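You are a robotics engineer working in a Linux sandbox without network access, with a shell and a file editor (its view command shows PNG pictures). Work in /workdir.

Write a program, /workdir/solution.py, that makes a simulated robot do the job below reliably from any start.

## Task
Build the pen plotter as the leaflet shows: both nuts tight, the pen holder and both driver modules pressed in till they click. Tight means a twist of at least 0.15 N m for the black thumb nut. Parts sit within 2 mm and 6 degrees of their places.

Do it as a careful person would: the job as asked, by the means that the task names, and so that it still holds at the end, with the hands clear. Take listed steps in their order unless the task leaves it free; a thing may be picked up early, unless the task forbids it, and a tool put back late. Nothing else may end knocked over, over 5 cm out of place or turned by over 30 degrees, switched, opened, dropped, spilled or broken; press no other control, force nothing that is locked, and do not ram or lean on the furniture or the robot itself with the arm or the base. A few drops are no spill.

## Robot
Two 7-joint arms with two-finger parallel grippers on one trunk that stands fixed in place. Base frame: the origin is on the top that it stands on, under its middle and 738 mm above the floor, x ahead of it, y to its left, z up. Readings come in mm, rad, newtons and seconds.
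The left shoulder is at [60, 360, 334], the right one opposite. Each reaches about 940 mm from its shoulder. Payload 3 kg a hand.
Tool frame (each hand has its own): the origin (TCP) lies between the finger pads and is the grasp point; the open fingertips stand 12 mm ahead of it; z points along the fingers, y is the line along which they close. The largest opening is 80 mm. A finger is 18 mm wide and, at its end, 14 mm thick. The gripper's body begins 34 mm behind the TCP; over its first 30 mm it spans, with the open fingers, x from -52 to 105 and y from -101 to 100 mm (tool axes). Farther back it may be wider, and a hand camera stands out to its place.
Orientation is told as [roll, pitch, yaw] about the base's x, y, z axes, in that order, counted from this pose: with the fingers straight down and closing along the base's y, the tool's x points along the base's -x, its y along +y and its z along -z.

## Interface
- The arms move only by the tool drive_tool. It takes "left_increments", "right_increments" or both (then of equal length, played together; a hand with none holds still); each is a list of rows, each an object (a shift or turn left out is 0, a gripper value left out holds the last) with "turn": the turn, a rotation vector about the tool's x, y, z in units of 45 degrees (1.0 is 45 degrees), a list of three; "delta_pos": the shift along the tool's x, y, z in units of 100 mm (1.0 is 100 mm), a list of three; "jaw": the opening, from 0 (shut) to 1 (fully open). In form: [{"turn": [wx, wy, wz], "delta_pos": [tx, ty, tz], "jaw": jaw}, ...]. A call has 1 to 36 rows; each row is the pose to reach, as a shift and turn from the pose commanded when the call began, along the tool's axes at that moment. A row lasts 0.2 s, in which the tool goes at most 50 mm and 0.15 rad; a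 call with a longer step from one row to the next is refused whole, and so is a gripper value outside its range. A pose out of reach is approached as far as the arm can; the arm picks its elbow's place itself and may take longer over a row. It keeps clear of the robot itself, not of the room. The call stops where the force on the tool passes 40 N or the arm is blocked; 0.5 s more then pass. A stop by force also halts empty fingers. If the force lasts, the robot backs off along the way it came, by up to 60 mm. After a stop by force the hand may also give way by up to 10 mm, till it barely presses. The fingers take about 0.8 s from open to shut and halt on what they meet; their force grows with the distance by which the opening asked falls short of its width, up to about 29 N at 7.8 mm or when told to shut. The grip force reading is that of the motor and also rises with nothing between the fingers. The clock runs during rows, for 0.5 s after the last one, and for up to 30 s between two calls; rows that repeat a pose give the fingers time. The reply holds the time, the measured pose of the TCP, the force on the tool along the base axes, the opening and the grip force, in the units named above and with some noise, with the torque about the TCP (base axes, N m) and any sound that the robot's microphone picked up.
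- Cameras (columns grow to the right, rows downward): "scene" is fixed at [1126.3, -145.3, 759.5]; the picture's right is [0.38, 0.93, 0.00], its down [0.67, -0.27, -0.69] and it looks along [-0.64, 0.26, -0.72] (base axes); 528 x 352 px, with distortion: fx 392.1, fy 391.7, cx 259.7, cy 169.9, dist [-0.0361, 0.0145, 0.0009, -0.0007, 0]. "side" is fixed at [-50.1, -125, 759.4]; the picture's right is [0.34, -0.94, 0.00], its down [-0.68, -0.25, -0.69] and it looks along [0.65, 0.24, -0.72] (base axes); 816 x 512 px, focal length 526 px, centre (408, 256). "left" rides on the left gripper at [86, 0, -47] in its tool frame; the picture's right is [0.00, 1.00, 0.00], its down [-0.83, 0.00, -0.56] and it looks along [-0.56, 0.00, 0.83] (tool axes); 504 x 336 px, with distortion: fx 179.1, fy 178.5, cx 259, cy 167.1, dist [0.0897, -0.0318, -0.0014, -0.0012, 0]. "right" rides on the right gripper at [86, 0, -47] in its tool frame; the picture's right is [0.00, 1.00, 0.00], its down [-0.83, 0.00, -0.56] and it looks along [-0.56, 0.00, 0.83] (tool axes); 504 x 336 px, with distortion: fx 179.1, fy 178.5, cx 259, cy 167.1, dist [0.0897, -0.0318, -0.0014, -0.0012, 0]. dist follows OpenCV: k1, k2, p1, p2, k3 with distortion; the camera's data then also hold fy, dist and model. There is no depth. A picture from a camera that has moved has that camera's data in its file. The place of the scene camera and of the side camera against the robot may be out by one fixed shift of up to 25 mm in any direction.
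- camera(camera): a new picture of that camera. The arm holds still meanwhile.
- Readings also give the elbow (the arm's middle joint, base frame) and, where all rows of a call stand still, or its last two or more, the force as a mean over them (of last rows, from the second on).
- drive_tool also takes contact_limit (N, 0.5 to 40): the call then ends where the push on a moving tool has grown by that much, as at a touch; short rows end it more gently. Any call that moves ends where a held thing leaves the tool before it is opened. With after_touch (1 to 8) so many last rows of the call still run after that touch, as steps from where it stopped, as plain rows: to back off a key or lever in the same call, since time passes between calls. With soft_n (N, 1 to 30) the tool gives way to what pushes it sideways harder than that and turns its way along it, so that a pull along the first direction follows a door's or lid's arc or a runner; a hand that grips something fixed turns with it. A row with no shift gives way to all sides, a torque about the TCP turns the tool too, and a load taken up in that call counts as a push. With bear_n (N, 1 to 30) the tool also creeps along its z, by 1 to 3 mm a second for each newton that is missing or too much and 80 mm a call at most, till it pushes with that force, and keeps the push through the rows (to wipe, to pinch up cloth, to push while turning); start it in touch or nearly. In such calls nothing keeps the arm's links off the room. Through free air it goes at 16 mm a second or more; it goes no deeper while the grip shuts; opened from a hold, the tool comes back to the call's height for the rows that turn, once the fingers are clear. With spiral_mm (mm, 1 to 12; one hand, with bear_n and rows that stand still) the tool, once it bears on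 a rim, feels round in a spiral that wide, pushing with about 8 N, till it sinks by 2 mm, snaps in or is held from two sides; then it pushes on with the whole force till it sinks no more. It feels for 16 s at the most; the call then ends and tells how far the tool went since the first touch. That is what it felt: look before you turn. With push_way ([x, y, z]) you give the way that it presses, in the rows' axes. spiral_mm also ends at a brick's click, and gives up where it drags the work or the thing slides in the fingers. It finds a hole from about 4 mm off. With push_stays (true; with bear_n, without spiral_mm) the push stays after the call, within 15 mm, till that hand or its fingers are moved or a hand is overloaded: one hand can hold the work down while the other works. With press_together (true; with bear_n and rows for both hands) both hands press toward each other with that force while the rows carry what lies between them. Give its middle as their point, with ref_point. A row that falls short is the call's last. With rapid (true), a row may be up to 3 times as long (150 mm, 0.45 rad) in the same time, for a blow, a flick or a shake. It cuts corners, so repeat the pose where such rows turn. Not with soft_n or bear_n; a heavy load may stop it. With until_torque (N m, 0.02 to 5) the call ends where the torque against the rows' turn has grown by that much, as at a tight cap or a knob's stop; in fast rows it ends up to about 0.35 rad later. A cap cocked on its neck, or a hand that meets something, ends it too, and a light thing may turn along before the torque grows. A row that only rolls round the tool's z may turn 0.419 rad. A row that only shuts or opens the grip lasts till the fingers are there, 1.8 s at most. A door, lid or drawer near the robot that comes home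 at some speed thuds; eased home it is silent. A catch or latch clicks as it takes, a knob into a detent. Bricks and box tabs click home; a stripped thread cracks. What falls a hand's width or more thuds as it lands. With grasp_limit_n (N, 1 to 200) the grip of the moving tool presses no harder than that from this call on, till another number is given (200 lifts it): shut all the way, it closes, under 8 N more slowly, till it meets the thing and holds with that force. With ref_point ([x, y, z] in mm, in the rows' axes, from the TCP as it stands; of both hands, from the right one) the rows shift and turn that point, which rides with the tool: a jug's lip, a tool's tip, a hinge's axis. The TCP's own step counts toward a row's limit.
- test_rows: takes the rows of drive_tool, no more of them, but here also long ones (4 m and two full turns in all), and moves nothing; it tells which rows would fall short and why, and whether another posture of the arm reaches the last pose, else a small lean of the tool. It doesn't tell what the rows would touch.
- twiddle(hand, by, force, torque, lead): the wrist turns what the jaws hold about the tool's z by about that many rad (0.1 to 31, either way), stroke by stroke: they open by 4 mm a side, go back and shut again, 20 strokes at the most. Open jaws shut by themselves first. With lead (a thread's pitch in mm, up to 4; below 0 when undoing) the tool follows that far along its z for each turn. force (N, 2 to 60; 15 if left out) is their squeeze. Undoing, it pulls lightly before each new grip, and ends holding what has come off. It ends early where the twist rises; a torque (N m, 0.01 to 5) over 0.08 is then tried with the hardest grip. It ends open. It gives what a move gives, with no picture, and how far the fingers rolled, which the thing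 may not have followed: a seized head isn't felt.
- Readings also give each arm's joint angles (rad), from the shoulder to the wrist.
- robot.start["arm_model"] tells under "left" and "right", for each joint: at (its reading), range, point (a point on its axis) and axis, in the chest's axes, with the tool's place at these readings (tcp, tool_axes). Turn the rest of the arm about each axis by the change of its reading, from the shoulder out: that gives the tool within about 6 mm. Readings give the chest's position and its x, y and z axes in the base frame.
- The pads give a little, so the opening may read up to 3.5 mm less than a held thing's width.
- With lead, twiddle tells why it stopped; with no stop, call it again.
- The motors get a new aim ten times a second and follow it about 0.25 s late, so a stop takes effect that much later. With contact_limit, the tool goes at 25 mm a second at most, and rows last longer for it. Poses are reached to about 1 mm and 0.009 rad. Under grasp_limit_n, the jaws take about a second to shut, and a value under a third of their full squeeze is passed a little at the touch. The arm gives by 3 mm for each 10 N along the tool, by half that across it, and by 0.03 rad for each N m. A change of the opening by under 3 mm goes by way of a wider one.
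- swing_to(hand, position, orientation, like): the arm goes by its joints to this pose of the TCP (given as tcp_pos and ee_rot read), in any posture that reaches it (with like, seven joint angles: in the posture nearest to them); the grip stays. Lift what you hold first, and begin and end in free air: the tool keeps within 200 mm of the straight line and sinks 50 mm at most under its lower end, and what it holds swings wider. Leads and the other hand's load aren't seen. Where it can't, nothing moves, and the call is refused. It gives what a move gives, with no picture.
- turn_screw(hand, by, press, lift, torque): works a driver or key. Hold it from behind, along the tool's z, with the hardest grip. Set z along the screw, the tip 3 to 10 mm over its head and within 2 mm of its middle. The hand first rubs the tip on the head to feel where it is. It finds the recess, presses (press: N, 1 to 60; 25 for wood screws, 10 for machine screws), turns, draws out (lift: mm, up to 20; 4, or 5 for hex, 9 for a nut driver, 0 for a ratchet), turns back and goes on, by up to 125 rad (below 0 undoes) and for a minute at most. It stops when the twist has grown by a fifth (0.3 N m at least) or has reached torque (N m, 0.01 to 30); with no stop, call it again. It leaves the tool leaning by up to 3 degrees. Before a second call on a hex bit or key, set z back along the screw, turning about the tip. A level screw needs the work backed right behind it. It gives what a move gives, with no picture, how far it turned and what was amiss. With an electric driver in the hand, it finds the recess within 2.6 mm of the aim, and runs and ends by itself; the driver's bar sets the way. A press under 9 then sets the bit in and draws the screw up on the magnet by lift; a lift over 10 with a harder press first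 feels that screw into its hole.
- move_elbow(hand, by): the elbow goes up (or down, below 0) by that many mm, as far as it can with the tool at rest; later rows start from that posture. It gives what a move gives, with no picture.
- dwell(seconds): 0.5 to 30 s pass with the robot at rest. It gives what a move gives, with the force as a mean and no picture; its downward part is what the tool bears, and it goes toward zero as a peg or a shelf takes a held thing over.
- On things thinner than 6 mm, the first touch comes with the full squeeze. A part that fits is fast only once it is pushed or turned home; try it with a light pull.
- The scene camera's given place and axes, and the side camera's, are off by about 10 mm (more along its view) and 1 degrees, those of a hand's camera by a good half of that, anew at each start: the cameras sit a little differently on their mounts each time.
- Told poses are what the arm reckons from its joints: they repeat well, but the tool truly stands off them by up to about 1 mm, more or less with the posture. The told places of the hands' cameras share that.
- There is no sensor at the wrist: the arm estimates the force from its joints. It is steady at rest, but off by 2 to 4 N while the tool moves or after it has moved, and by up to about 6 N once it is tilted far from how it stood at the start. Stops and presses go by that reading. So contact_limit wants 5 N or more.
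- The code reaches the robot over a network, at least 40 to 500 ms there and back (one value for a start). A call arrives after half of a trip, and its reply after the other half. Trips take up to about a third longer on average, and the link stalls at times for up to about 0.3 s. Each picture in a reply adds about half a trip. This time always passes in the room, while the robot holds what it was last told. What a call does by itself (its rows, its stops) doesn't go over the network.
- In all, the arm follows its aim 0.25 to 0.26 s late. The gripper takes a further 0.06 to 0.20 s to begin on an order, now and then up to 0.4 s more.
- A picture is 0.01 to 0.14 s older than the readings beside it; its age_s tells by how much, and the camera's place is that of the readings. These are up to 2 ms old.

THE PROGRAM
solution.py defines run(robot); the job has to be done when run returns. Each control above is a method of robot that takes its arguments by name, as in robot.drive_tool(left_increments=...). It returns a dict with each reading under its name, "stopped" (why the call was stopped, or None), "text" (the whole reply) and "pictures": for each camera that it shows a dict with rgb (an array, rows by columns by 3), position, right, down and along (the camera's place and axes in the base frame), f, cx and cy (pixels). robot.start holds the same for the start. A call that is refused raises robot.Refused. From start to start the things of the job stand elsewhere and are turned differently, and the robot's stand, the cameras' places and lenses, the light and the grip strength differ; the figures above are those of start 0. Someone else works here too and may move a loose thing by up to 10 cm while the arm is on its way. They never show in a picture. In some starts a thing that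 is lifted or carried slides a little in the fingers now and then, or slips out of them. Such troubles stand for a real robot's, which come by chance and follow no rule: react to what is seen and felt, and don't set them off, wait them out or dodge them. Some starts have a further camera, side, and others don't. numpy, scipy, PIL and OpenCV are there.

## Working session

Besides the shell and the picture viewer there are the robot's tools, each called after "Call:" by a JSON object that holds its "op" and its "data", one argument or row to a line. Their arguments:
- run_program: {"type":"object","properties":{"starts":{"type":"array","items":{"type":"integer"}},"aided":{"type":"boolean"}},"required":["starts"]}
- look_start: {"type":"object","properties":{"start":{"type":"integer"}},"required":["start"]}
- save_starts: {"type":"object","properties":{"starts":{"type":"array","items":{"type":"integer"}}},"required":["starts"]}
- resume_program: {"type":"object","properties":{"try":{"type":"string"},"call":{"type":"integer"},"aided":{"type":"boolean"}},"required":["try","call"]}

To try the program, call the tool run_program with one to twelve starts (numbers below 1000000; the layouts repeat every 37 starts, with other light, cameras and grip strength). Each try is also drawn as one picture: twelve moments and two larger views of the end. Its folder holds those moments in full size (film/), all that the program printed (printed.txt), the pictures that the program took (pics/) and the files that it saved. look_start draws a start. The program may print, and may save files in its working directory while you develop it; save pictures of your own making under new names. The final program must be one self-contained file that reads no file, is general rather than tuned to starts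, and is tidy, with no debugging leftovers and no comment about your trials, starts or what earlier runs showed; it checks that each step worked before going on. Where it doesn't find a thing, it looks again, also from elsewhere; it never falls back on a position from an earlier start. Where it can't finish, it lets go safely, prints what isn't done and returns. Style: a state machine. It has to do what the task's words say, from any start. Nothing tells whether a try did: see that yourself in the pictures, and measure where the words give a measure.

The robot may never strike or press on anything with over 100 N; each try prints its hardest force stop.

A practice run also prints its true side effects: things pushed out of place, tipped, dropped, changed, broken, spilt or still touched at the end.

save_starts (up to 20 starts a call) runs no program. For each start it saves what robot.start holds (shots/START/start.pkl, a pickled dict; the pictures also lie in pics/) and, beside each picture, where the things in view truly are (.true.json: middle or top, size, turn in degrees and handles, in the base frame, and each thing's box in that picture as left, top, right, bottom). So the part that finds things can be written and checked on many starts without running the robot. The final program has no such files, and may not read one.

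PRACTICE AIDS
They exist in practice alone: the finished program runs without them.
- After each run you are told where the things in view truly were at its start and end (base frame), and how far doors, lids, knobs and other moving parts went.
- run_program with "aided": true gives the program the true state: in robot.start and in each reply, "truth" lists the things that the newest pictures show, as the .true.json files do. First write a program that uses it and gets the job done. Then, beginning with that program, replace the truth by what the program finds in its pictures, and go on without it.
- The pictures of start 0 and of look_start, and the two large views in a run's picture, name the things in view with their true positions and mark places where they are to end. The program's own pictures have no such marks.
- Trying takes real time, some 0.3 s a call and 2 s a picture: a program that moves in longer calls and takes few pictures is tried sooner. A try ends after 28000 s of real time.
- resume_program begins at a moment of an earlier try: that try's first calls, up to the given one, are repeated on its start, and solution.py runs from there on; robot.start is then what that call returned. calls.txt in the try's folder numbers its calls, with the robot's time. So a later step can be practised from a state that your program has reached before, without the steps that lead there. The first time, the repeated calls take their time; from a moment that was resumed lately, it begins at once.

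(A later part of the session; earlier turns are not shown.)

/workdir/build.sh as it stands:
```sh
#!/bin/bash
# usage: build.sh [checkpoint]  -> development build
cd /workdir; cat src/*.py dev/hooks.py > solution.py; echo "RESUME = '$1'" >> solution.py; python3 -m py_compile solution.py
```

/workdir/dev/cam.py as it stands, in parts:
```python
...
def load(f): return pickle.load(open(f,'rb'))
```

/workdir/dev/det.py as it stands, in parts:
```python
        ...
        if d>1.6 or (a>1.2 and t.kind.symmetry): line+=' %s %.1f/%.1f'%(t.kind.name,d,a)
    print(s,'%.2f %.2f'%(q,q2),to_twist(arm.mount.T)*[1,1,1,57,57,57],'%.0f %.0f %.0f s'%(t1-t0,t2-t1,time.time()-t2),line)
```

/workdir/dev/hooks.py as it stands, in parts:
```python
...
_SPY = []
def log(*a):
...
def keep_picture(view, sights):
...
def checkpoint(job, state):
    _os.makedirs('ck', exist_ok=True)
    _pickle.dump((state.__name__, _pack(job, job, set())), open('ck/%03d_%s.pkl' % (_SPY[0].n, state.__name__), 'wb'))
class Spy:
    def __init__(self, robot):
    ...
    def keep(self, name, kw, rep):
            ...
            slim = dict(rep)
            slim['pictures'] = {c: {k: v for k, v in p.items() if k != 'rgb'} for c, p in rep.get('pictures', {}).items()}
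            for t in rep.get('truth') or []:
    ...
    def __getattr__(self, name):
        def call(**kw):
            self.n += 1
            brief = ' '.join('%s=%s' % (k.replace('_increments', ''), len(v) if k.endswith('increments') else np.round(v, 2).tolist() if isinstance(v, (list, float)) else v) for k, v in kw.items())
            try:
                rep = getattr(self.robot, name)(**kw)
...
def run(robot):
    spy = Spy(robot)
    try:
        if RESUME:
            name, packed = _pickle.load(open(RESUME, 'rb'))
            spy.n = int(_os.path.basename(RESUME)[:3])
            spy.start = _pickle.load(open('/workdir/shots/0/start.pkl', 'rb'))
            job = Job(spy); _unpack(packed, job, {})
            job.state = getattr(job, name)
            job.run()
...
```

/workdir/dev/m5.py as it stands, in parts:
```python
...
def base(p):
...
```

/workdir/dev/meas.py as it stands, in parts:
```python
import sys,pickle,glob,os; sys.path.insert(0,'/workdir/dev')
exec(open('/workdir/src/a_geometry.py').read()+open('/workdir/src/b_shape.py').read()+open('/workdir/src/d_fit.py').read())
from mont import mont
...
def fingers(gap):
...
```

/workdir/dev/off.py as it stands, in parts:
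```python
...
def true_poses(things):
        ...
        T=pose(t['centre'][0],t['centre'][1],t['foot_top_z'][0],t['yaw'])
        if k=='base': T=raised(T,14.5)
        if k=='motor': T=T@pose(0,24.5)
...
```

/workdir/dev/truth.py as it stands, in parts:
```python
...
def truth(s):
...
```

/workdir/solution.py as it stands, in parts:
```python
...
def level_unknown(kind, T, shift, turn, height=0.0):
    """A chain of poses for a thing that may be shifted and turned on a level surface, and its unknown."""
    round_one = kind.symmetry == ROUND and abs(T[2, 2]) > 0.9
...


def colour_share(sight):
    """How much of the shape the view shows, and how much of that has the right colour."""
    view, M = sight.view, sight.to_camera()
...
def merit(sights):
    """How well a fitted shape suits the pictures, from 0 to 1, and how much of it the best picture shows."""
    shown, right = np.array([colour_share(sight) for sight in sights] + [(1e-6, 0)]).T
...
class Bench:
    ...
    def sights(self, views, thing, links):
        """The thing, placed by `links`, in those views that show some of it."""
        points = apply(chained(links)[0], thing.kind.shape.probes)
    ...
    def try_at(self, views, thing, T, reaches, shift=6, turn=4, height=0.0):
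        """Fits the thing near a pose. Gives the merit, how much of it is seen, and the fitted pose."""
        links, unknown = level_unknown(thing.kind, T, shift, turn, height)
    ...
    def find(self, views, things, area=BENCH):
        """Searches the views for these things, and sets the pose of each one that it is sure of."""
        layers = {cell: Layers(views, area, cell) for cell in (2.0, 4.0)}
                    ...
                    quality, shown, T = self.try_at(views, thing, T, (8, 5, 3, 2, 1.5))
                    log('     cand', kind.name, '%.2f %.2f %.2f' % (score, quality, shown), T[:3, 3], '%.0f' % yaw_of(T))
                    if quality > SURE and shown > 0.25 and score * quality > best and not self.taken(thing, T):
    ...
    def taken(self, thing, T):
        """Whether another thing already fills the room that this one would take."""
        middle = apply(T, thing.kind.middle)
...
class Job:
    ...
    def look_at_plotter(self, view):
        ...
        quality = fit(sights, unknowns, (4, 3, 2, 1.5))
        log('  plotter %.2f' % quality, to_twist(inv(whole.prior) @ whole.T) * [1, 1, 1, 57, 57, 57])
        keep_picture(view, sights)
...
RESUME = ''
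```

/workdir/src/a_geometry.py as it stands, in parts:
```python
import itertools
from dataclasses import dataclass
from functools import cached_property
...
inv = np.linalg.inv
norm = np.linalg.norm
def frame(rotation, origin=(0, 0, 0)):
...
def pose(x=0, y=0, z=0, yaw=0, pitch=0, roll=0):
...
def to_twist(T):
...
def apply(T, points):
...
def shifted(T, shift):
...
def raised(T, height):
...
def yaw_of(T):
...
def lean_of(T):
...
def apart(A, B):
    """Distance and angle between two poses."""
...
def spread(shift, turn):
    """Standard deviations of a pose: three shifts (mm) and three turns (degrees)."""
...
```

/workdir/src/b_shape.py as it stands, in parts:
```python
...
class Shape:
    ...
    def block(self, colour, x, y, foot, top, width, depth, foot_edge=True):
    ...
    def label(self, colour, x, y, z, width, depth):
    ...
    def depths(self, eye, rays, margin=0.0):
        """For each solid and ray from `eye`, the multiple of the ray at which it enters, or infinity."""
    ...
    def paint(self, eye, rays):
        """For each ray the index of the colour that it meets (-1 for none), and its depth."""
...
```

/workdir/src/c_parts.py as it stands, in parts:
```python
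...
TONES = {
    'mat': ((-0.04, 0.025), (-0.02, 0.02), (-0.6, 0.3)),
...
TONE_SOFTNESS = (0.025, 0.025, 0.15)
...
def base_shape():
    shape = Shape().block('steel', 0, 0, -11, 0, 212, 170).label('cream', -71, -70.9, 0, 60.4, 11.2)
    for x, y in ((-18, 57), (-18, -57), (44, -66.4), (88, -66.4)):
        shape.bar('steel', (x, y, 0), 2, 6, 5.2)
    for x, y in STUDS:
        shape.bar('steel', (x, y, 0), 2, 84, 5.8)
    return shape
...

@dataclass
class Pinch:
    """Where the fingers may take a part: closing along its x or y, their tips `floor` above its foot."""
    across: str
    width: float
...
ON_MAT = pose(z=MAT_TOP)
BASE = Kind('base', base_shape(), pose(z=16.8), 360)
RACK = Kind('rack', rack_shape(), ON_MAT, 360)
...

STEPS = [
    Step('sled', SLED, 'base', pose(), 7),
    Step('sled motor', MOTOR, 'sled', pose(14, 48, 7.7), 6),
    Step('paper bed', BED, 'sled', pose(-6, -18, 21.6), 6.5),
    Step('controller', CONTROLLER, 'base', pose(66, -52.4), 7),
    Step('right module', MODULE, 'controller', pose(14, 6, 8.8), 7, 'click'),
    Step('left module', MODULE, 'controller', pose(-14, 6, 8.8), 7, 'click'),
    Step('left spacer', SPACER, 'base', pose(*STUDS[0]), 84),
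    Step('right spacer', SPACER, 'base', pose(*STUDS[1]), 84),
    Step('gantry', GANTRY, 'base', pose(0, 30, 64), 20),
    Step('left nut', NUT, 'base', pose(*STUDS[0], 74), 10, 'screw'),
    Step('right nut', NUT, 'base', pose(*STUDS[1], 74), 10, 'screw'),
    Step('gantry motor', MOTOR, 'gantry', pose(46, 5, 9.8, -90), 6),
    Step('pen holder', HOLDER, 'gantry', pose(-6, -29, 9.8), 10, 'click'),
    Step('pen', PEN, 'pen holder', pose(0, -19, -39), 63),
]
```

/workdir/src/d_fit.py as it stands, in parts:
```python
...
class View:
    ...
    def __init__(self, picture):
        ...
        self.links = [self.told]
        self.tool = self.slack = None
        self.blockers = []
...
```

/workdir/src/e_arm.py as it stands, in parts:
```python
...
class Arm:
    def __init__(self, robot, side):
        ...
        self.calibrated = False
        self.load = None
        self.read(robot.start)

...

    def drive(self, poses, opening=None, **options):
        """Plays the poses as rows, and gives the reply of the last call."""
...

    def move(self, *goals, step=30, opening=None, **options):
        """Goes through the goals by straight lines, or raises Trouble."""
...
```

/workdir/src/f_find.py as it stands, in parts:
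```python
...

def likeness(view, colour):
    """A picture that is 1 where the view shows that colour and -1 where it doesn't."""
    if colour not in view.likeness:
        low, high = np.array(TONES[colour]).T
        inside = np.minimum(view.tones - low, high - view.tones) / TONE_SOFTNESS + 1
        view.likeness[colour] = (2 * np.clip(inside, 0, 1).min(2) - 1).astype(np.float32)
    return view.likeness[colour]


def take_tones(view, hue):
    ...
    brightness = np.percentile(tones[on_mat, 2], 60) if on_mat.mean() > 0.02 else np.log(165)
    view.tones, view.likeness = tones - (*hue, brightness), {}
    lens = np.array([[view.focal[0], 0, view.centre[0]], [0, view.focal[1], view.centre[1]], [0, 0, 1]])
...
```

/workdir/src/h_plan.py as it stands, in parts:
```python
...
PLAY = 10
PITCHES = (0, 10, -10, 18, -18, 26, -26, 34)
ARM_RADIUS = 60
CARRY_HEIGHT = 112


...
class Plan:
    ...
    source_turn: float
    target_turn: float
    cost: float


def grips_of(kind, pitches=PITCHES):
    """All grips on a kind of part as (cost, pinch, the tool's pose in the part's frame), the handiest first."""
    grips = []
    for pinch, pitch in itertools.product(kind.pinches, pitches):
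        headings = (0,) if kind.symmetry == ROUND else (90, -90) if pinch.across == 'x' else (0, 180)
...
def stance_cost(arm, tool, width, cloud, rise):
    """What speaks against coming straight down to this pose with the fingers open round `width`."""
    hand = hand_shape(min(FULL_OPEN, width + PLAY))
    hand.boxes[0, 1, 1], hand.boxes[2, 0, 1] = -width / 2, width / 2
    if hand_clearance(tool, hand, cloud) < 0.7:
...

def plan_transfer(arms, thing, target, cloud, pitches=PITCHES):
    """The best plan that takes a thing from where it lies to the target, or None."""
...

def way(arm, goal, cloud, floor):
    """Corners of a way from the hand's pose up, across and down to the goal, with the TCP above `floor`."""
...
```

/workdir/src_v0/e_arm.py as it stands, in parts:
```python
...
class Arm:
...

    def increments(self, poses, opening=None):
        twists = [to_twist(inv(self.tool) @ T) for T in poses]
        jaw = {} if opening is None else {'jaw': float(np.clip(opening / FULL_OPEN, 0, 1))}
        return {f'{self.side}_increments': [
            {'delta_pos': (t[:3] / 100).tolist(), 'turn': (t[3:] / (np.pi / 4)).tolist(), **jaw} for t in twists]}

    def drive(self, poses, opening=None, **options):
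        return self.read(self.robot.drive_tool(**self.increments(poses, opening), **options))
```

View /workdir/v/a.png

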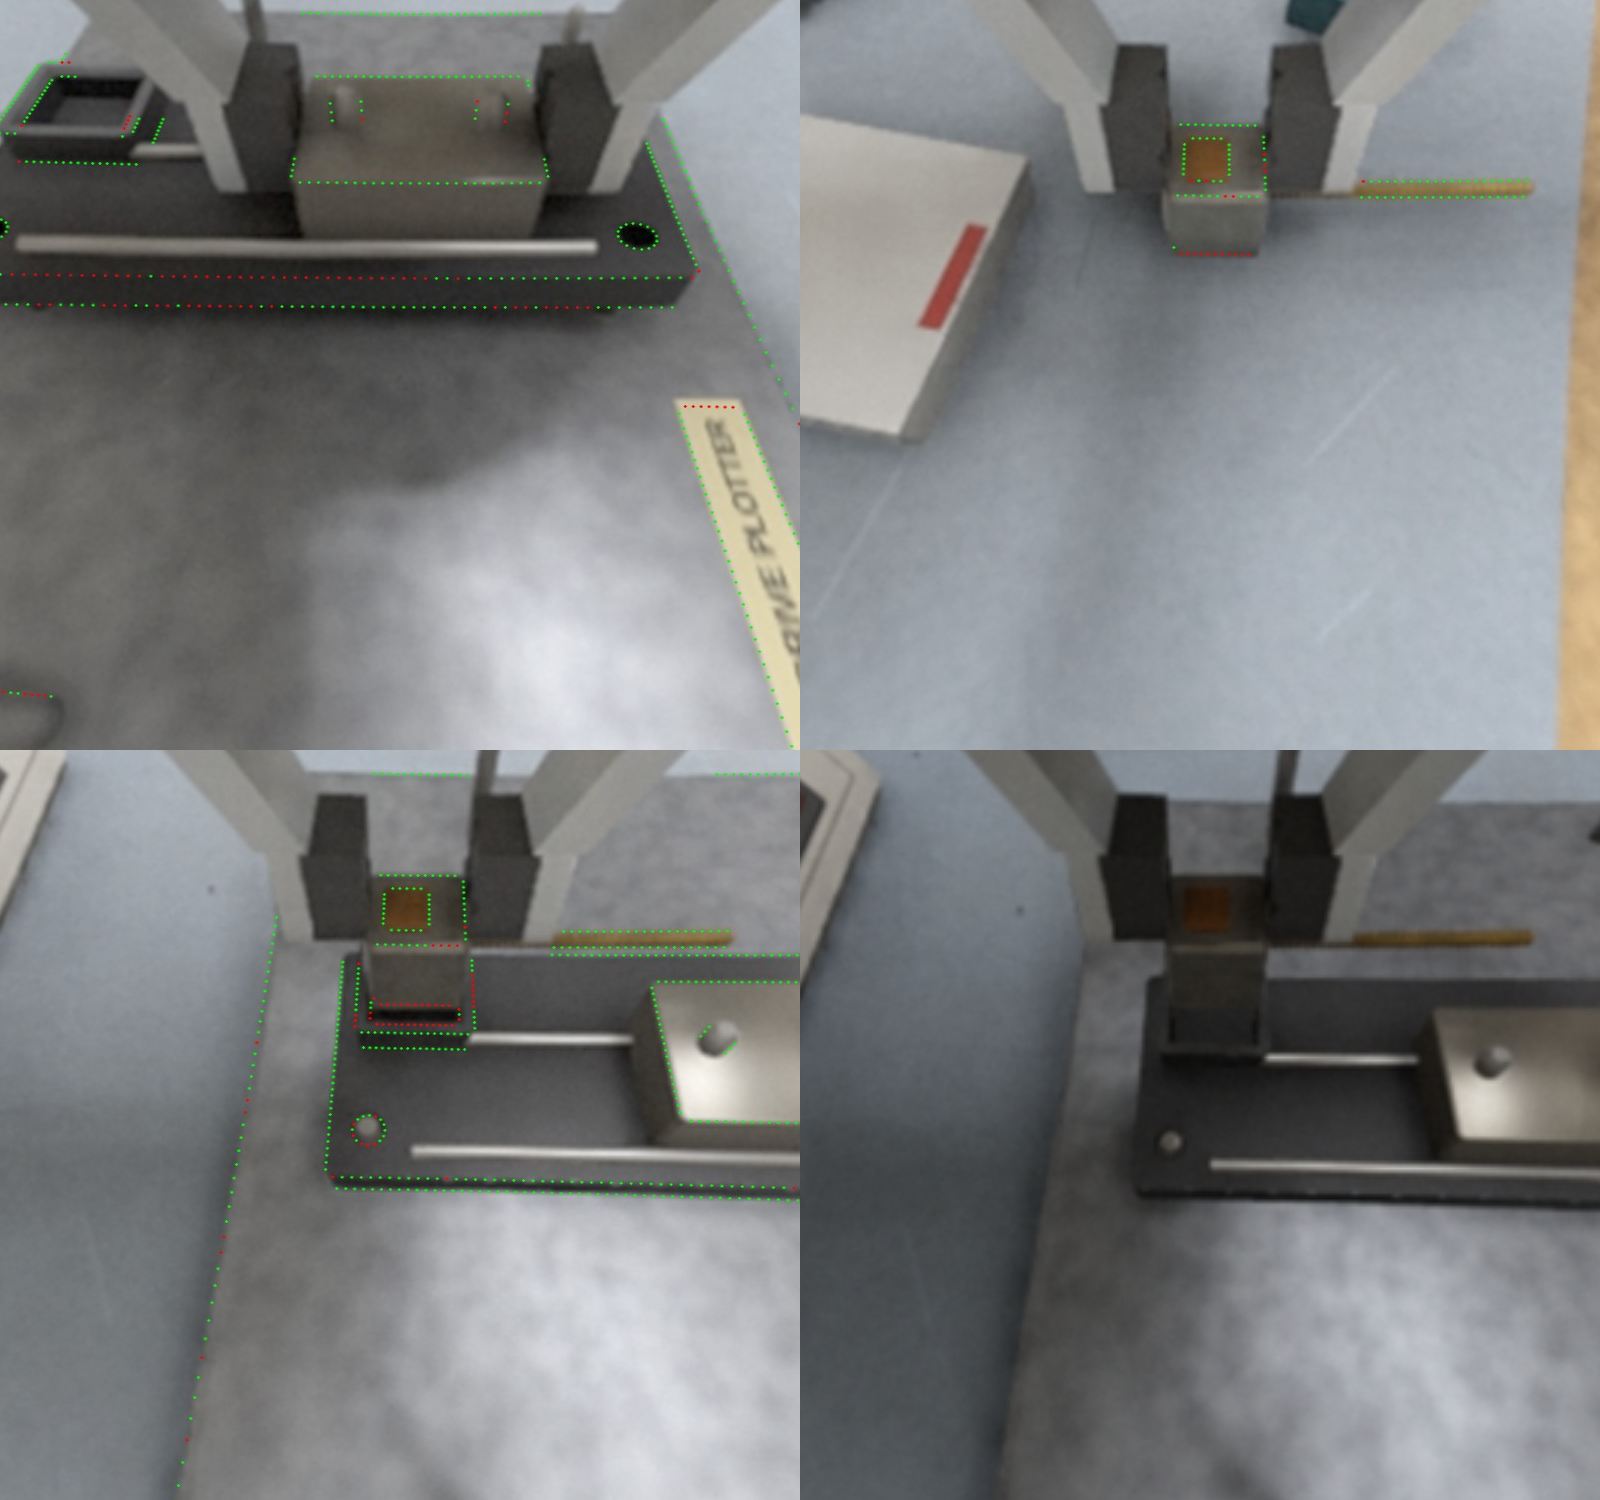

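```bash
cd /workdir && head -30 runs/010_start1/calls.txt | cut -c1-100 | tail -12; python3 - <<'E'
s=open('src/c_parts.py').read()
s=s.replace("""    shape = Shape().block('steel', 0, 0, -11, 0, 212, 170).label('cream', -71, -70.9, 0, 60.4, 11.2)
""","""    shape = Shape().block('steel', 0, 0, -12, -1, 212, 170).label('cream', -71, -70.9, -1, 60.4, 11.2)
""").replace("(x, y, 0), 2, 84, 5.8","(x, y, 0), 2, 82, 5.8").replace("pose(z=16.8)","pose(z=18)")
a=s.index("STEPS = [")
s=s[:a]+'''STEPS = [
    Step('sled', SLED, 'base', pose(), 6),
    Step('sled motor', MOTOR, 'sled', pose(14, 48, 8), 6),
    Step('paper bed', BED, 'sled', pose(-6, -18, 22), 6),
    Step('controller', CONTROLLER, 'base', pose(66, -52.4), 6),
    Step('right module', MODULE, 'controller', pose(14, 6, 9), 7, 'click'),
    Step('left module', MODULE, 'controller', pose(-14, 6, 9), 7, 'click'),
    Step('left spacer', SPACER, 'base', pose(*STUDS[0]), 82),
    Step('right spacer', SPACER, 'base', pose(*STUDS[1]), 82),
    Step('gantry', GANTRY, 'base', pose(0, 30, 64), 18),
    Step('left nut', NUT, 'base', pose(*STUDS[0], 74), 8, 'screw'),
    Step('right nut', NUT, 'base', pose(*STUDS[1], 74), 8, 'screw'),
    Step('gantry motor', MOTOR, 'gantry', pose(46, 5, 10, -90), 6),
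    Step('pen holder', HOLDER, 'gantry', pose(-6, -29, 10), 10, 'click'),
    Step('pen', PEN, 'pen holder', pose(0, -19, -39), 63),
]


'''
open('src/c_parts.py','w').write(s)

s=open('src/f_find.py').read()
s=s.replace('''def likeness(view, colour):
    """A picture that is 1 where the view shows that colour and -1 where it doesn't."""
    if colour not in view.likeness:
        low, high = np.array(TONES[colour]).T
        inside = np.minimum(view.tones - low, high - view.tones) / TONE_SOFTNESS + 1
        view.likeness[colour] = (2 * np.clip(inside, 0, 1).min(2) - 1).astype(np.float32)
    return view.likeness[colour]
''','''def resemblance(tones, colour, leeway=0):
    """1 where the tones are those of a colour, -1 where they aren't."""
    low, high = np.array(TONES[colour]).T
    inside = (np.minimum(tones - low, high - tones) + leeway) / TONE_SOFTNESS + 1
    return (2 * np.clip(inside, 0, 1).min(-1) - 1).astype(np.float32)


def likeness(view, colour):
    if colour not in view.likeness:
        view.likeness[colour] = resemblance(view.tones, colour)
    return view.likeness[colour]
''').replace("view.tones, view.likeness = tones - (*hue, brightness), {}","view.tones, view.likeness = (tones - (*hue, brightness)).astype(np.float32), {}")
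open('src/f_find.py','w').write(s)
s=open('src/d_fit.py').read()
s=s.replace("self.tool = self.slack = None","self.hand = self.slack = None")
open('src/d_fit.py','w').write(s)

s=open('dev/hooks.py').read()
s=s.replace("""            self.n += 1
""","""            self.n += 1
            if self.n > 900 or _time.time() - self.t0 > 1500: raise RuntimeError('development limit reached')
""").replace("""    _os.makedirs('ck', exist_ok=True)
""","""    _os.makedirs('ck', exist_ok=True)
    if _time.time() - _SPY[0].t0 > 1500: raise RuntimeError('development limit reached')
""")
s=s.replace("""        try:
        if RESUME""","XX").replace("""    spy = Spy(robot)
""","""    spy = Spy(robot)
    try:
        import signal
        def late(*a): raise RuntimeError('development alarm')
        signal.signal(signal.SIGALRM, late); signal.alarm(1700)
    except Exception as e:
        log('no alarm', e)
""")
open('dev/hooks.py','w').write(s)
E
cat > src/g_bench.py <<'E'
# ----------------------------------------------------------------------------
# The bench: what lies where, kept up to date from the hands' pictures
# ----------------------------------------------------------------------------

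LARGE = 100
SURE = 0.6
SHADE = (0.01, 0.01, 0.6)
LANDMARKS = (BED, GANTRY, CONTROLLER, SLED, BASE)
SUPPLY = LANDMARKS + (HOLDER, MODULE, MODULE, RACK, PEN, NUT, NUT, SPACER, SPACER, MOTOR, MOTOR, LEAFLET)


class Thing:
    """A thing on the bench: its last known pose, whether it has left that, and the step that has mounted it."""

    def __init__(self, kind):
        self.kind, self.T, self.lost, self.step = kind, None, True, None

    @property
    def middle(self):
        return apply(self.T, self.kind.middle)


def level_unknown(kind, T, shift, turn, height=0.0):
    """A chain of poses for a thing that may be shifted and turned on a level surface, and its unknown."""
    round_one = kind.symmetry == ROUND and abs(T[2, 2]) > 0.9
    unknown = Unknown(pose(*T[:3, 3]), spread((shift, shift, height), (0, 0, 0 if round_one else turn)))
    return [unknown, frame(T[:3, :3])], unknown


def colour_share(sight):
    """How much of the shape the view shows, and how much of that has the right colour."""
    view, M = sight.view, sight.to_camera()
    eye = inv(M)[:3, 3]
    rays = sight.shape.probes - eye
    colours, depth = sight.shape.paint(eye, rays)
    points, colours = eye + rays[colours >= 0] * depth[colours >= 0, None], colours[colours >= 0]
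    uv, shown = view.pixels(apply(M, points))
    shown &= ~sight.hidden(eye, points)
    tones = view.sample(view.tones, uv[None])[0]
    right = sum((colours == c) & (resemblance(tones, COLOURS[c], SHADE) > 0) for c in np.unique(colours))
    return shown.mean(), (right * shown).sum() / max(shown.sum(), 1)


def merit(sights):
    """How well a fitted shape suits the pictures, from 0 to 1, and how much of it the best picture shows."""
    shown, right = np.array([colour_share(sight) for sight in sights] + [(1e-6, 0)]).T
    return agreement(sights) * min(1, 0.3 + (shown @ right) / shown.sum()), shown.max()


class Bench:
    def __init__(self, robot):
        self.robot = robot
        self.things = [Thing(kind) for kind in SUPPLY]
        self.base = self.of_kind(BASE)[0]
        self.hue = self.mat = None

    def of_kind(self, kind):
        return [thing for thing in self.things if thing.kind is kind]

    def known(self, *but):
        return [thing for thing in self.things if not thing.lost and thing not in but]

    def plotter(self):
        return [self.base] + [thing for thing in self.things if thing.step]

    def mounted(self, name):
        return self.base if name == 'base' else next((t for t in self.things if t.step and t.step.name == name), None)

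    def seat(self, step):
        return self.mounted(step.parent).T @ step.seat if step.parent else step.seat

    def cloud(self, *but):
        things = [thing for thing in self.things if thing.T is not None and thing not in but]
        return np.vstack([np.zeros((0, 3))] + [apply(thing.T, thing.kind.cloud) for thing in things])

    def view(self, arm):
        return self.as_view(self.robot.camera(camera=arm.side)['pictures'][arm.side], arm)

    def as_view(self, picture, arm):
        view = View(picture)
        tool = view.told @ inv(CAMERA)
        view.slack = Unknown(np.eye(4), spread((0.3, 0.3, 0.6), 0.06))
        view.hand = [pose(*tool[:3, 3]), view.slack, frame(tool[:3, :3])]
        view.links = view.hand + [CAMERA, arm.mount]
        view.blockers = [(hand_shape(arm.gap), view.hand)]
        if self.hue is not None:
            take_tones(view, self.hue)
        return view

    def sights(self, views, thing, links):
        """The thing, placed by `links`, in those views that show some of it."""
        points = apply(chained(links)[0], thing.kind.shape.probes)
        sights = []
        for view in views:
            if view.project(points)[1].mean() > 0.1:
                eye = view.camera[:3, 3]
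                way = (points.mean(0) - eye) / norm(points.mean(0) - eye)
                others = [(other.kind.shape, [other.T]) for other in self.known(thing) if other.kind is not LEAFLET and
                          norm(np.cross(other.middle - eye, way)) < 0.7 * (other.kind.size + thing.kind.size)]
                sights.append(Sight(view, thing.kind.shape, links, others))
        return sights

    def try_at(self, views, thing, T, reaches, shift=6, turn=4, height=0.0):
        """Fits the thing near a pose. Gives the merit, how much of it is seen, and the fitted pose."""
        links, unknown = level_unknown(thing.kind, T, shift, turn, height)
        sights = self.sights(views, thing, links)
        fit(sights, [unknown], reaches)
        return (*merit(sights), chained(links)[0])

    def check(self, view, part):
        """Measures the part and its loose neighbours anew, and marks those as lost that the view shows to be gone."""
        near = [thing for thing in self.known(*self.plotter()[1:]) if thing.kind is not LEAFLET
                and norm((thing.middle - part.middle)[:2]) < 130 + thing.kind.size / 2]
        self.adjust([view], near, (4, 2.5, 1.5), 2)
        for thing in near:
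            quality, shown, T = self.try_at([view], thing, thing.T, (3, 1.5), 3, 3)
            log('  check', thing.kind.name, '%.2f %.2f' % (quality, shown), T[:3, 3], '%.1f' % yaw_of(T)) if thing is part or quality < 0.6 and shown > 0.5 else 0
            if quality < (SURE - 0.1 if thing is part else 0.3) and (thing is part or shown > 0.6):
                thing.lost = True
            elif thing is part:
                thing.T = T

    def find(self, views, things, area=BENCH):
        """Searches the views for these things, and sets the pose of each one that it is sure of."""
        layers = {cell: Layers(views, area, cell) for cell in (2.0, 4.0)}
        proposals = {}
        for thing in things:
            kind = thing.kind
            if kind not in proposals:
                limit = 40 if kind is LEAFLET else kind.symmetry / 2
                yaws = np.arange(-limit, limit + 1e-3, 15 if kind.size < 30 else 6)
                proposals[kind] = candidates(layers[4.0 if kind.size > LARGE else 2.0], kind.shape, kind.rest, yaws, 6)
            best = 0
            for score, T in proposals[kind]:
                if score > max(0.2, best) and not self.taken(thing, T):
                    quality, shown, T = self.try_at(views, thing, T, (8, 5, 3, 2, 1.5))
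                    log('     cand', kind.name, '%.2f %.2f %.2f' % (score, quality, shown), T[:3, 3], '%.0f' % yaw_of(T))
                    if quality > SURE and shown > 0.25 and score * quality > best and not self.taken(thing, T):
                        best, found = score * quality, T
            if best:
                self.put(thing, found)

    def put(self, thing, T):
        """Sets a thing's pose; what is mounted on the base goes along with it."""
        for rider in self.plotter()[1:] if thing is self.base else ():
            rider.T = T @ inv(thing.T) @ rider.T
        thing.T, thing.lost = T, False

    def taken(self, thing, T):
        """Whether another thing already fills the room that this one would take."""
        if thing.kind in (RACK, BASE, LEAFLET):
            return False
        middle = apply(T, thing.kind.middle)
        for other in self.known(thing):
            N = inv(other.T)
            depth = other.kind.shape.depths(apply(N, middle + 200 * Z), -N[None, :3, 2]).min()
            if other.kind is not LEAFLET and depth < 200 - 40 * (other.kind is RACK and thing.kind is PEN) + 1:
                return True
        return False

    def adjust(self, views, things, reaches, shift, *more):
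        """Fits the things' poses, and further unknowns, to all views at once."""
        chains = [level_unknown(thing.kind, thing.T, shift, shift / 2) for thing in things]
        sights = [s for thing, (links, _) in zip(things, chains) for s in self.sights(views, thing, links)]
        quality = fit(sights, [*more] + [u for _, u in chains] + [view.slack for view in views], reaches)
        if more:
            for thing, (links, _) in zip(things, chains):
                self.put(thing, chained(links)[0])
        return quality

    def take_stock(self, views, arm):
        """Finds the mat, the camera's true place on the hand, and then all things."""
        self.hue = mat_hue(views)
        for view in views:
            take_tones(view, self.hue)
        layers = Layers(views, BENCH, 4.0)
        for thing in self.things[:len(LANDMARKS)]:
            yaws = np.arange(-thing.kind.symmetry / 2, thing.kind.symmetry / 2, 6)
            for _, T in candidates(layers, thing.kind.shape, thing.kind.rest, yaws, 1):
                self.put(thing, T)
        self.adjust(views, self.known(), (12, 9, 7, 5, 3, 2, 1.5), 8, arm.mount)
        for thing in self.things:
            thing.T, thing.lost = None, True
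        self.find(views, self.things)
        labels, _ = ndimage.label(ndimage.binary_opening(layers.map('mat', MAT_TOP) > 0.5, iterations=2))
        sizes = np.bincount(labels.ravel())
        cells = grid_of(BENCH, MAT_TOP, 4.0)[(labels > 0) & (sizes[labels] > 0.1 * sizes[1:].max(initial=0)), :2]
        self.mat = cv2.convexHull(cells.astype(np.float32)) if len(cells) else None
        return self.adjust(views, self.known(), (3, 2, 1.5), 2, arm.mount)

    def measure_plotter(self, view):
        """Fits the base and all that is mounted on it to a view, and gives the share of edges that agree."""
        whole = Unknown(pose(*self.base.T[:3, 3]), spread((3, 3, 0), (0, 0, 1)))
        things, chains, unknowns, sights = self.plotter(), [], [whole, view.slack], []
        for thing in things:
            own = Unknown(np.eye(4), spread((0.3, 0.3, 0), (0, 0, 0 if thing.kind.symmetry == ROUND else 0.25)))
            chains.append([whole, inv(whole.T) @ (self.seat(thing.step) if thing.step else thing.T), own])
            unknowns += [own] * (thing is not self.base)
            sights += self.sights([view], thing, chains[-1])
        quality = fit(sights, unknowns, (5, 3, 2, 1.5))
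        log('  plotter %.2f' % quality, to_twist(inv(whole.prior) @ whole.T)[[0, 1, 5]] * [1, 1, 57], 'slack', view.slack.T[:3, 3])
        keep_picture(view, sights)
        if quality > SURE:
            for thing, links in zip(things, chains):
                thing.T = shifted(chained(links)[0], -view.slack.T[:3, 3] * (1, 1, 0))
        return quality

    def free_spots(self, thing, yaw):
        """Poses for a thing on bare mat, those with the most room first."""
        cloud = self.cloud(thing)
        low, tall = cKDTree(cloud[:, :2]), cKDTree(cloud[cloud[:, 2] > 40, :2])
        outline = apply(pose(yaw=yaw), thing.kind.shape.probes - thing.kind.middle)[::5, :2]
        spots = []
        for x, y, _ in grid_of((280, 760, -120, 330), 0, 20).reshape(-1, 3):
            room = low.query(outline + (x, y))[0].min()
            if room > 12 and min(cv2.pointPolygonTest(self.mat, tuple(p), True) for p in outline + (x, y)) > 12:
                clear = min(tall.query((x, y))[0], 130) / 4 + min(room, 130 if thing.kind is SPACER else 45)
                spots.append((clear - 0.02 * norm(thing.middle[:2] - (x, y)), x, y))
        best = []
        for _, x, y in sorted(spots, reverse=True):
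            if all(np.hypot(x - u, y - v) > 50 for u, v in best):
                best.append((x, y))
        return [pose(x, y, MAT_TOP, yaw) @ pose(*-thing.kind.middle[:2]) for x, y in best[:8]]


E
cat > src/i_job.py <<'E'
# ----------------------------------------------------------------------------
# The job, as a state machine: each state is a method that gives the next one
# ----------------------------------------------------------------------------

PARKED = {'left': hand_pose(450, 430, 400), 'right': hand_pose(450, -480, 330)}
SURVEY = [(650, 110, 270, 0, 0), (720, 170, 260, -90, 10), (520, 200, 260, -90, 10), (330, 190, 260, -90, 10),
          (420, 110, 260, -170, 10), (330, 100, 260, -5, 10), (520, 90, 280, 85, 15)]
CALIBRATION = [(380, 0, 240, 0, 10), (480, -40, 240, 90, 15), (560, 20, 220, 170, 10)]
MOST_TRIES = 9
SEATED = 2.0


class Job:
    def __init__(self, robot):
        self.robot = robot
        self.left, self.right = Arm(robot, 'left'), Arm(robot, 'right')
        self.bench = Bench(robot)
        self.arm = self.left
        self.due = self.step = self.part = self.plan = self.hold = self.hold_seen = None
        self.tries, self.setbacks = Counter(), Counter()
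        self.state = self.survey

    def run(self):
        while self.state:
            log('==', self.state.__name__, self.step and self.step.name)
            checkpoint(self, self.state)
            try:
                self.state = self.state()
            except (Trouble, self.robot.Refused) as trouble:
                print(f'{self.state.__name__}: {trouble}')
                log('TROUBLE', trouble)
                self.state = self.recover if self.may_try() and self.state != self.give_up else None

    def may_try(self):
        """Counts a try at the step that is due, and tells whether it is still allowed."""
        name = self.due.name if self.due else 'survey'
        self.tries[name] += 1
        return self.tries[name] <= MOST_TRIES

    # Moving

    def travel(self, goal, floor, step=35, **options):
        arm = self.arm
        arm.move(*way(arm, goal, self.bench.cloud(arm.load), floor), step=step, **options)

    def use(self, arm):
        """Parks the other arm, and measures this one's camera if that is yet to be done."""
        if arm is not self.arm:
            self.travel(PARKED[self.arm.side], 300, 45)
            self.arm = arm
        if not arm.calibrated:
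            views = self.look_from(CALIBRATION)
            quality = self.bench.adjust(views, self.bench.known(), (12, 9, 7, 5, 3, 2, 1.5), 0.3, arm.mount)
            log('calibrated', quality, to_twist(arm.mount.T))
            if quality < SURE:
                raise Trouble(f'the {arm.side} camera does not show what was expected')
            arm.calibrated = True

    def look_from(self, places):
        views = []
        for place in places:
            self.travel(camera_at(*place), 180, 45, opening=FULL_OPEN)
            views.append(self.bench.view(self.arm))
        return views

    # Finding and planning

    def survey(self):
        left = self.left
        self.right.move(PARKED['right'], step=45)
        left.move(raised(left.aim, 380 - left.aim[2, 3]), hand_pose(600, 150, 380), step=45)
        quality = self.bench.take_stock(self.look_from(SURVEY), left)
        log('stock', quality, to_twist(left.mount.T), [t.kind.name for t in self.bench.things if t.lost])
        if quality < SURE:
            raise Trouble('the pictures of the bench do not agree')
        left.calibrated = True
        return self.choose

    def search(self):
        bench = self.bench
        self.use(self.left)
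        lost = [thing for thing in bench.things if thing.lost]
        for thing in lost:
            if thing.lost and thing.T is not None:
                x, y = np.clip(thing.middle[:2], (380, 20), (700, 200))
                views = self.look_from([(x - 40, y, 250, 0, 0), (x, y + 40, 250, -90, 0)])
                u, v = thing.middle[:2]
                bench.find(views, [t for t in lost if t.lost], (u - 220, u + 220, v - 220, v + 220))
        if any(thing.lost for thing in lost):
            bench.find(self.look_from(SURVEY), [thing for thing in lost if thing.lost])
        missing = [thing.kind.name for thing in lost if thing.lost]
        if missing:
            raise Trouble(f'not found: {", ".join(missing)}')
        return self.choose

    def choose(self):
        bench = self.bench
        self.due = next((step for step in STEPS if not bench.mounted(step.name)), None)
        if self.due is None:
            return self.finish
        if not self.may_try():
            return self.give_up
        if any(thing.lost for thing in bench.things):
            return self.search
        move = next_move(bench, self.left, self.right, self.due, self.setbacks)
        if move is None:
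            print(f'no clear grip for the {self.due.name}')
            return self.give_up
        self.part, self.step, self.plan = move
        log('plan %.0f' % self.plan.cost, self.plan.arm.side, self.part.kind.name, self.step.name, self.plan.pinch.across, self.plan.grip[:3, 3], 'heading %.0f pitch %.0f turns %.0f %.0f' % (heading_of(self.plan.grip), np.degrees(np.arcsin(self.plan.grip[2, 0])), self.plan.source_turn, self.plan.target_turn), bench.seat(self.step)[:3, 3])
        return self.approach

    # Picking up

    def grasp_pose(self):
        return self.part.T @ pose(yaw=self.plan.source_turn) @ self.plan.grip

    def approach(self):
        self.use(self.plan.arm)
        arm, part, pinch = self.arm, self.part, self.plan.pinch
        hover = raised(self.grasp_pose(), max(40, CARRY_HEIGHT - part.T[2, 3] - pinch.floor))
        close = max(15, part.kind.cloud[:, 2].max() - pinch.floor + 8)
        self.travel(hover, CARRY_HEIGHT + 15, opening=FULL_OPEN)
        for height, opening in ((close, FULL_OPEN), (close, min(FULL_OPEN, pinch.width + PLAY))):
            self.bench.check(self.bench.view(arm), part)
            if any(thing.lost for thing in self.bench.things):
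                return self.search
            arm.move(raised(self.grasp_pose(), height), step=20, opening=opening)
        return self.grasp

    def grasp(self):
        arm, part, plan = self.arm, self.part, self.plan
        goal = self.grasp_pose()
        if arm.feel(goal, 4) and arm.tool[2, 3] > goal[2, 3] + 1.5:
            raise Trouble('the fingers met something on their way down')
        arm.set_opening(0)
        if not -4 < arm.gap - plan.pinch.width < 2:
            raise Trouble(f'the fingers closed to {arm.gap:.0f} mm')
        centred = shifted(goal, goal[:3, 1] * ((arm.tool - goal)[:3, 3] @ goal[:3, 1]))
        self.hold = inv(arm.tool) @ centred @ pose(yaw=0) @ inv(plan.grip)
        arm.load, arm.load_gap, self.hold_seen = part, arm.gap, None
        self.look_at_load()
        arm.move(raised(arm.aim, 8 + RACK_DEPTH.get(part.kind, 4)), step=5)
        return self.carry

    def look_at_load(self):
        """Takes a picture, and follows the part if it has slid in the fingers."""
        arm, part = self.arm, self.part
        view = self.bench.view(arm)
        slide = Unknown(np.eye(4), spread((1.5, 0.5, 2), (0.5, 4, 0 if part.kind.symmetry == ROUND else 1)))
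        sights = self.bench.sights([view], part, view.hand + [slide, self.hold])
        fit(sights, [slide], (5, 3, 2, 1.5))
        quality = merit(sights)[0]
        keep_picture(view, sights)
        if self.hold_seen is None:
            self.hold_seen = slide.T @ self.hold
        change = slide.T @ self.hold @ inv(self.hold_seen)
        log('  load %.2f' % quality, to_twist(slide.T) * [1, 1, 1, 57, 57, 57], 'change', to_twist(change) * [1, 1, 1, 57, 57, 57])
        if abs(arm.gap - arm.load_gap) > 3:
            raise Trouble('the part has left the fingers')
        if apart(change, np.eye(4))[0] > 1.2 or apart(change, np.eye(4))[1] > 2.5:
            log('  SLID')
            self.hold, self.hold_seen = change @ self.hold, change @ self.hold_seen
        part.T = arm.tool @ self.hold
        return view

    # Putting in place

    def seated_tool(self):
        return self.bench.seat(self.step) @ pose(yaw=self.plan.target_turn) @ inv(self.hold)

    def height_left(self):
        return (self.arm.tool @ self.hold)[2, 3] - self.bench.seat(self.step)[2, 3]

    def carry(self):
        arm = self.arm
        hang = arm.tool[2, 3] - (arm.tool @ self.hold)[2, 3]
        self.travel(raised(self.seated_tool(), self.step.stroke + 16), CARRY_HEIGHT + hang + 8, step=25)
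        return self.align

    def align(self):
        for above in (4, 2) if self.step.parent else (4,):
            view = self.look_at_load()
            if self.step.parent and self.bench.measure_plotter(view) < SURE:
                raise Trouble('the plotter is not where it was')
            self.arm.move(raised(self.seated_tool(), self.step.stroke + above), step=6)
        return self.insert

    def push(self, force, seconds, **options):
        arm = self.arm
        rows = [arm.aim] * int(seconds * 5)
        reply = self.robot.drive_tool(**arm.increments(rows), bear_n=force, push_way=list(-arm.aim[2, :3]), **options)
        return arm.read(reply)

    def insert(self):
        arm, step = self.arm, self.step
        entered = max(-2, step.stroke - 9)
        touched = arm.feel(raised(self.seated_tool(), entered), 1.2, 8)
        log('  left %.1f' % self.height_left(), (arm.tool - self.seated_tool())[:2, 3])
        if touched and self.height_left() > step.stroke - 2.5 and step.parent:
            self.push(10, 1.5)
            log('  pushed %.1f' % self.height_left(), (arm.tool - self.seated_tool())[:2, 3])
            if self.height_left() > step.stroke - 2.5 and step.fastening != 'screw':
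                self.push(10, 1, spiral_mm=3)
                log('  spiral %.1f' % self.height_left(), (arm.tool - self.seated_tool())[:2, 3])
        for _ in range(3):
            if self.height_left() > SEATED and not step.fastening:
                if arm.feel(raised(arm.tool, -self.height_left() - 2), 3, 10) and self.height_left() > SEATED:
                    self.push(10, 1.5)
                log('  on %.1f' % self.height_left(), (arm.tool - self.seated_tool())[:2, 3])
        if self.height_left() > SEATED and not step.fastening:
            raise Trouble(f'the {step.name} does not go in')
        return {'click': self.click, 'screw': self.screw}.get(step.fastening, self.release)

    def click(self):
        self.push(25, 2)
        log('  clicked %.1f' % self.height_left())
        return self.release

    def screw(self):
        arm = self.arm
        self.bench.view(arm)
        for _ in range(4):
            reply = arm.read(self.robot.twiddle(hand=arm.side, by=25, lead=1.0, torque=0.25))
            log('  twiddle %.1f' % self.height_left(), (arm.tool - self.seated_tool())[:2, 3])
            self.bench.view(arm)
            if reply['stopped']:
                break
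        return self.release

    def release(self):
        arm, part, step, bench = self.arm, self.part, self.step, self.bench
        arm.set_opening(min(FULL_OPEN, self.plan.pinch.width + PLAY))
        arm.load, part.T = None, bench.seat(step)
        arm.move(raised(arm.aim, 30), step=10)
        if step.parent:
            part.step = step
            view = bench.view(arm)
            bench.measure_plotter(view)
            quality, shown, T = bench.try_at([view], part, part.T, (5, 3, 2, 1.5), 0.5, 2, 3)
            log('  seated', '%.2f %.2f' % (quality, shown), to_twist(inv(bench.seat(step)) @ T) * [1, 1, 1, 57, 57, 57])
        return self.choose

    # Ending and recovering

    def recover(self):
        arm = self.arm
        if not self.left.calibrated:
            return self.survey
        if arm.load and abs(arm.gap - arm.load_gap) < 3:
            arm.move(raised(arm.aim, 10), step=5)
            return self.carry
        if arm.load:
            arm.load.T = arm.tool @ self.hold
            arm.load.lost, arm.load = True, None
        if self.plan:
            self.setbacks[self.part, self.plan.key] += 1
            arm.set_opening(min(FULL_OPEN, max(arm.gap, self.plan.pinch.width + PLAY)))
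        arm.move(raised(arm.aim, max(0, 60 - arm.aim[2, 3])), step=8)
        return self.choose

    def finish(self):
        self.travel(PARKED[self.arm.side], 300)
        return None

    def give_up(self):
        print('not done:', ', '.join(step.name for step in STEPS if not self.bench.mounted(step.name)))
        return self.finish


def run(robot):
    Job(robot).run()
E
python3 - <<'E'
s=open('src/a_geometry.py').read()
s=s.replace("from dataclasses","from collections import Counter\nfrom dataclasses")
open('src/a_geometry.py','w').write(s)
s=open('src/e_arm.py').read()
s=s.replace("        self.load = None\n","        self.load = self.load_gap = None\n")
a=s.index("    def drive(self"); b=s.index("    def move(self")
s=s[:a]+'''    def increments(self, poses, opening=None):
        jaw = {} if opening is None else {'jaw': float(np.clip(opening / FULL_OPEN, 0, 1))}
        return {f'{self.side}_increments': [
            {'delta_pos': (twist[:3] / 100).tolist(), 'turn': (twist[3:] / (np.pi / 4)).tolist(), **jaw}
            for twist in (to_twist(inv(self.aim) @ T) for T in poses)]}

    def drive(self, poses, opening=None, **options):
        """Plays the poses as rows, in as many calls as it takes, and gives the reply of the last call."""
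        while True:
            count = next((k for k, T in enumerate(poses[:MOST_ROWS]) if k and apart(self.aim, T)[1] > 160), MOST_ROWS)
            batch, poses = poses[:count], poses[count:]
            reply = self.robot.drive_tool(**self.increments(batch, opening), **options)
            self.read(reply, None if reply['stopped'] else batch[-1])
            if not poses or reply['stopped'] or apart(self.tool, batch[-1])[0] > 8:
                return reply

'''+s[b:]
open('src/e_arm.py','w').write(s)
s=open('src/c_parts.py').read()
s=s.replace("""

@dataclass
class Step:""","""RACK_DEPTH = {MODULE: 8, HOLDER: 11, PEN: 36}


@dataclass
class Step:""")
open('src/c_parts.py','w').write(s)
s=open('src/h_plan.py').read()
s=s.replace("PITCHES = (0, 10, -10, 18, -18, 26, -26, 34)","PITCHES = (0, 10, -10, 18, -18, 26, -26, 34, 42)")
s=s.replace("""    target_turn: float
    cost: float
""","""    target_turn: float
    cost: float
    key: tuple
""")
a=s.index("def plan_transfer"); b=s.index("def way(")
s=s[:a]+'''class Mover:
    """Plans the moves of one part; what is worked out for the place where it lies is kept."""

    def __init__(self, bench, part, arms, setbacks, *absent):
        self.part, self.arms, self.setbacks = part, arms, setbacks
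        self.cloud = bench.cloud(part, *absent)
        self.pickups = {}

    def plan(self, target, upright=False, source=None):
        """The best plan to the target from where the part lies, or from `source`; None if there is none."""
        kind, best = self.part.kind, None
        for (rank, arm), (index, (cost, pinch, grip)) in itertools.product(
                enumerate(self.arms), enumerate(grips_of(kind))):
            key = arm.side, index
            cost += 25 * rank + sum(n * (10 + 20 * (key == other)) for (part, other), n in self.setbacks.items()
                                    if part is self.part and other[0] == arm.side)
            if (upright and lean_of(grip @ DOWN) > 1) or (best and cost >= best.cost):
                continue
            if source is None and key not in self.pickups:
                self.pickups[key] = best_stance(arm, kind, self.part.T, pinch, grip, self.cloud)
            pickup = self.pickups[key] if source is None else best_stance(arm, kind, source, pinch, grip, self.cloud)
            if cost + pickup[0] < (best.cost if best else np.inf):
                delivery = best_stance(arm, kind, target, pinch, grip, self.cloud)
                cost += pickup[0] + delivery[0]
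                if cost < (best.cost if best else np.inf):
                    best = Plan(arm, pinch, grip, pickup[1], delivery[1], cost, key)
        return best


def next_move(bench, left, right, step, setbacks):
    """The part to move for a step, where to, and how: to its seat, else to a free spot, else a neighbour aside."""
    seat, upright = bench.seat(step), step.fastening == 'screw'
    pen = bench.of_kind(PEN)[0]
    parts = [part for part in bench.of_kind(step.kind) if not part.step]
    if step.kind is MODULE:
        parts.sort(key=lambda part: norm(part.middle - pen.middle))
    direct = [(part, step, Mover(bench, part, [left], setbacks).plan(seat, upright)) for part in parts]
    direct = [move for move in direct if move[2]]
    if step.kind is not MODULE:
        direct.sort(key=lambda move: move[2].cost)
    if direct and direct[0][2].cost < AWKWARD:
        return direct[0]
    for part in parts if step.kind.rest is ON_MAT else ():
        mover, later = Mover(bench, part, [left, right], setbacks), Mover(bench, part, [left], {})
        for spot in bench.free_spots(part, yaw_of(step.kind.rest) + yaw_of(bench.base.T)):
            plan = mover.plan(spot) if norm((spot - part.T)[:3, 3]) > 15 else None
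            if plan and later.plan(seat, upright, spot):
                return part, Step('stopover', part.kind, None, spot, 0), plan
    for part in parts:
        loose = [thing for thing in bench.known(part, *bench.plotter()) if thing.kind.pinches and
                 thing.kind.rest is ON_MAT and norm(thing.middle - part.middle) < 120 + thing.kind.size / 2]
        loose.sort(key=lambda thing: norm(thing.middle - part.middle))
        for absent in [[thing] for thing in loose] + list(itertools.combinations(loose, 2)):
            plan = Mover(bench, part, [left], setbacks, *absent).plan(seat, upright)
            for thing in absent if plan and plan.cost < AWKWARD else ():
                mover = Mover(bench, thing, [left, right], setbacks)
                for spot in bench.free_spots(thing, yaw_of(thing.T)):
                    aside = mover.plan(spot) if norm(spot[:3, 3] - part.middle) > 130 else None
                    if aside:
                        return thing, Step('aside', thing.kind, None, spot, 0), aside
    return direct[0] if direct else None


'''+s[b:]
s=s.replace("CARRY_HEIGHT = 112","CARRY_HEIGHT = 112\nAWKWARD = 35").replace("def grips_of(kind, pitches=PITCHES):","def grips_of(kind):").replace("itertools.product(kind.pinches, pitches)","itertools.product(kind.pinches, PITCHES)")
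s=s.replace("""    hand = hand_shape(min(FULL_OPEN, width + PLAY))
""","""    if norm(apply(tool, WRIST) - arm.shoulder) > 810:
        return np.inf
    hand = hand_shape(min(FULL_OPEN, width + PLAY))
""")
open('src/h_plan.py','w').write(s)
E
./build.sh; cd dev; cat > pl.py <<'E'
from off import *
from types import SimpleNamespace as NS
for s in map(int,sys.argv[1:]):
    t0=time.time(); robot=NS(start=pickle.load(open(f'../shots/{s}/start.pkl','rb')))
    J=Job(robot); B=J.bench; B.mat=np.array([[170,-90],[885,-90],[885,400],[170,400]],np.float32)
    for k,T in true_poses(truth(s)):
        t=next(t for t in B.things if t.kind.name==k and t.T is None); B.put(t,T)
    line=''
    for step in STEPS:
        for n in range(4):
            m=next_move(B,J.left,J.right,step,{})
            if m is None: line+=' [%s NO]'%step.name; part=next(t for t in B.of_kind(step.kind) if not t.step); break
            part,st,p=m
            if p.cost>16 or st is not step: line+=' %s%s%s %.0f:%s%.0f/%.0f'%('' if st is step else st.name[:4]+'-','R-'*(p.arm.side=='right'),part.kind.name[:3],p.cost,p.pinch.across,heading_of(p.grip),np.degrees(np.arcsin(p.grip[2,0])))
            if st is step: break
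            part.T=st.seat
        part.T=B.seat(step); part.step=step
    print(s,'%.0fs'%(time.time()-t0),line,flush=True)
E
sed -i 's/raised(T,14.5)/raised(T,16)/' off.py
export OMP_NUM_THREADS=1 OPENBLAS_NUM_THREADS=1; timeout 100 python3 pl.py 0 1
```

```text
19 64.0 s camera
20 66.0 s drive_tool
21 66.1 s camera
22 67.4 s drive_tool
23 69.3 s drive_tool
24 70.9 s drive_tool
25 71.1 s camera
26 73.0 s drive_tool
27 73.2 s camera
28 77.3 s drive_tool
29 77.5 s camera
30 79.0 s drive_tool
0 27s  stop-con 1:x-90/0 stop-nut 9:y-0/18
1 22s  stop-nut 9:y-0/18
```

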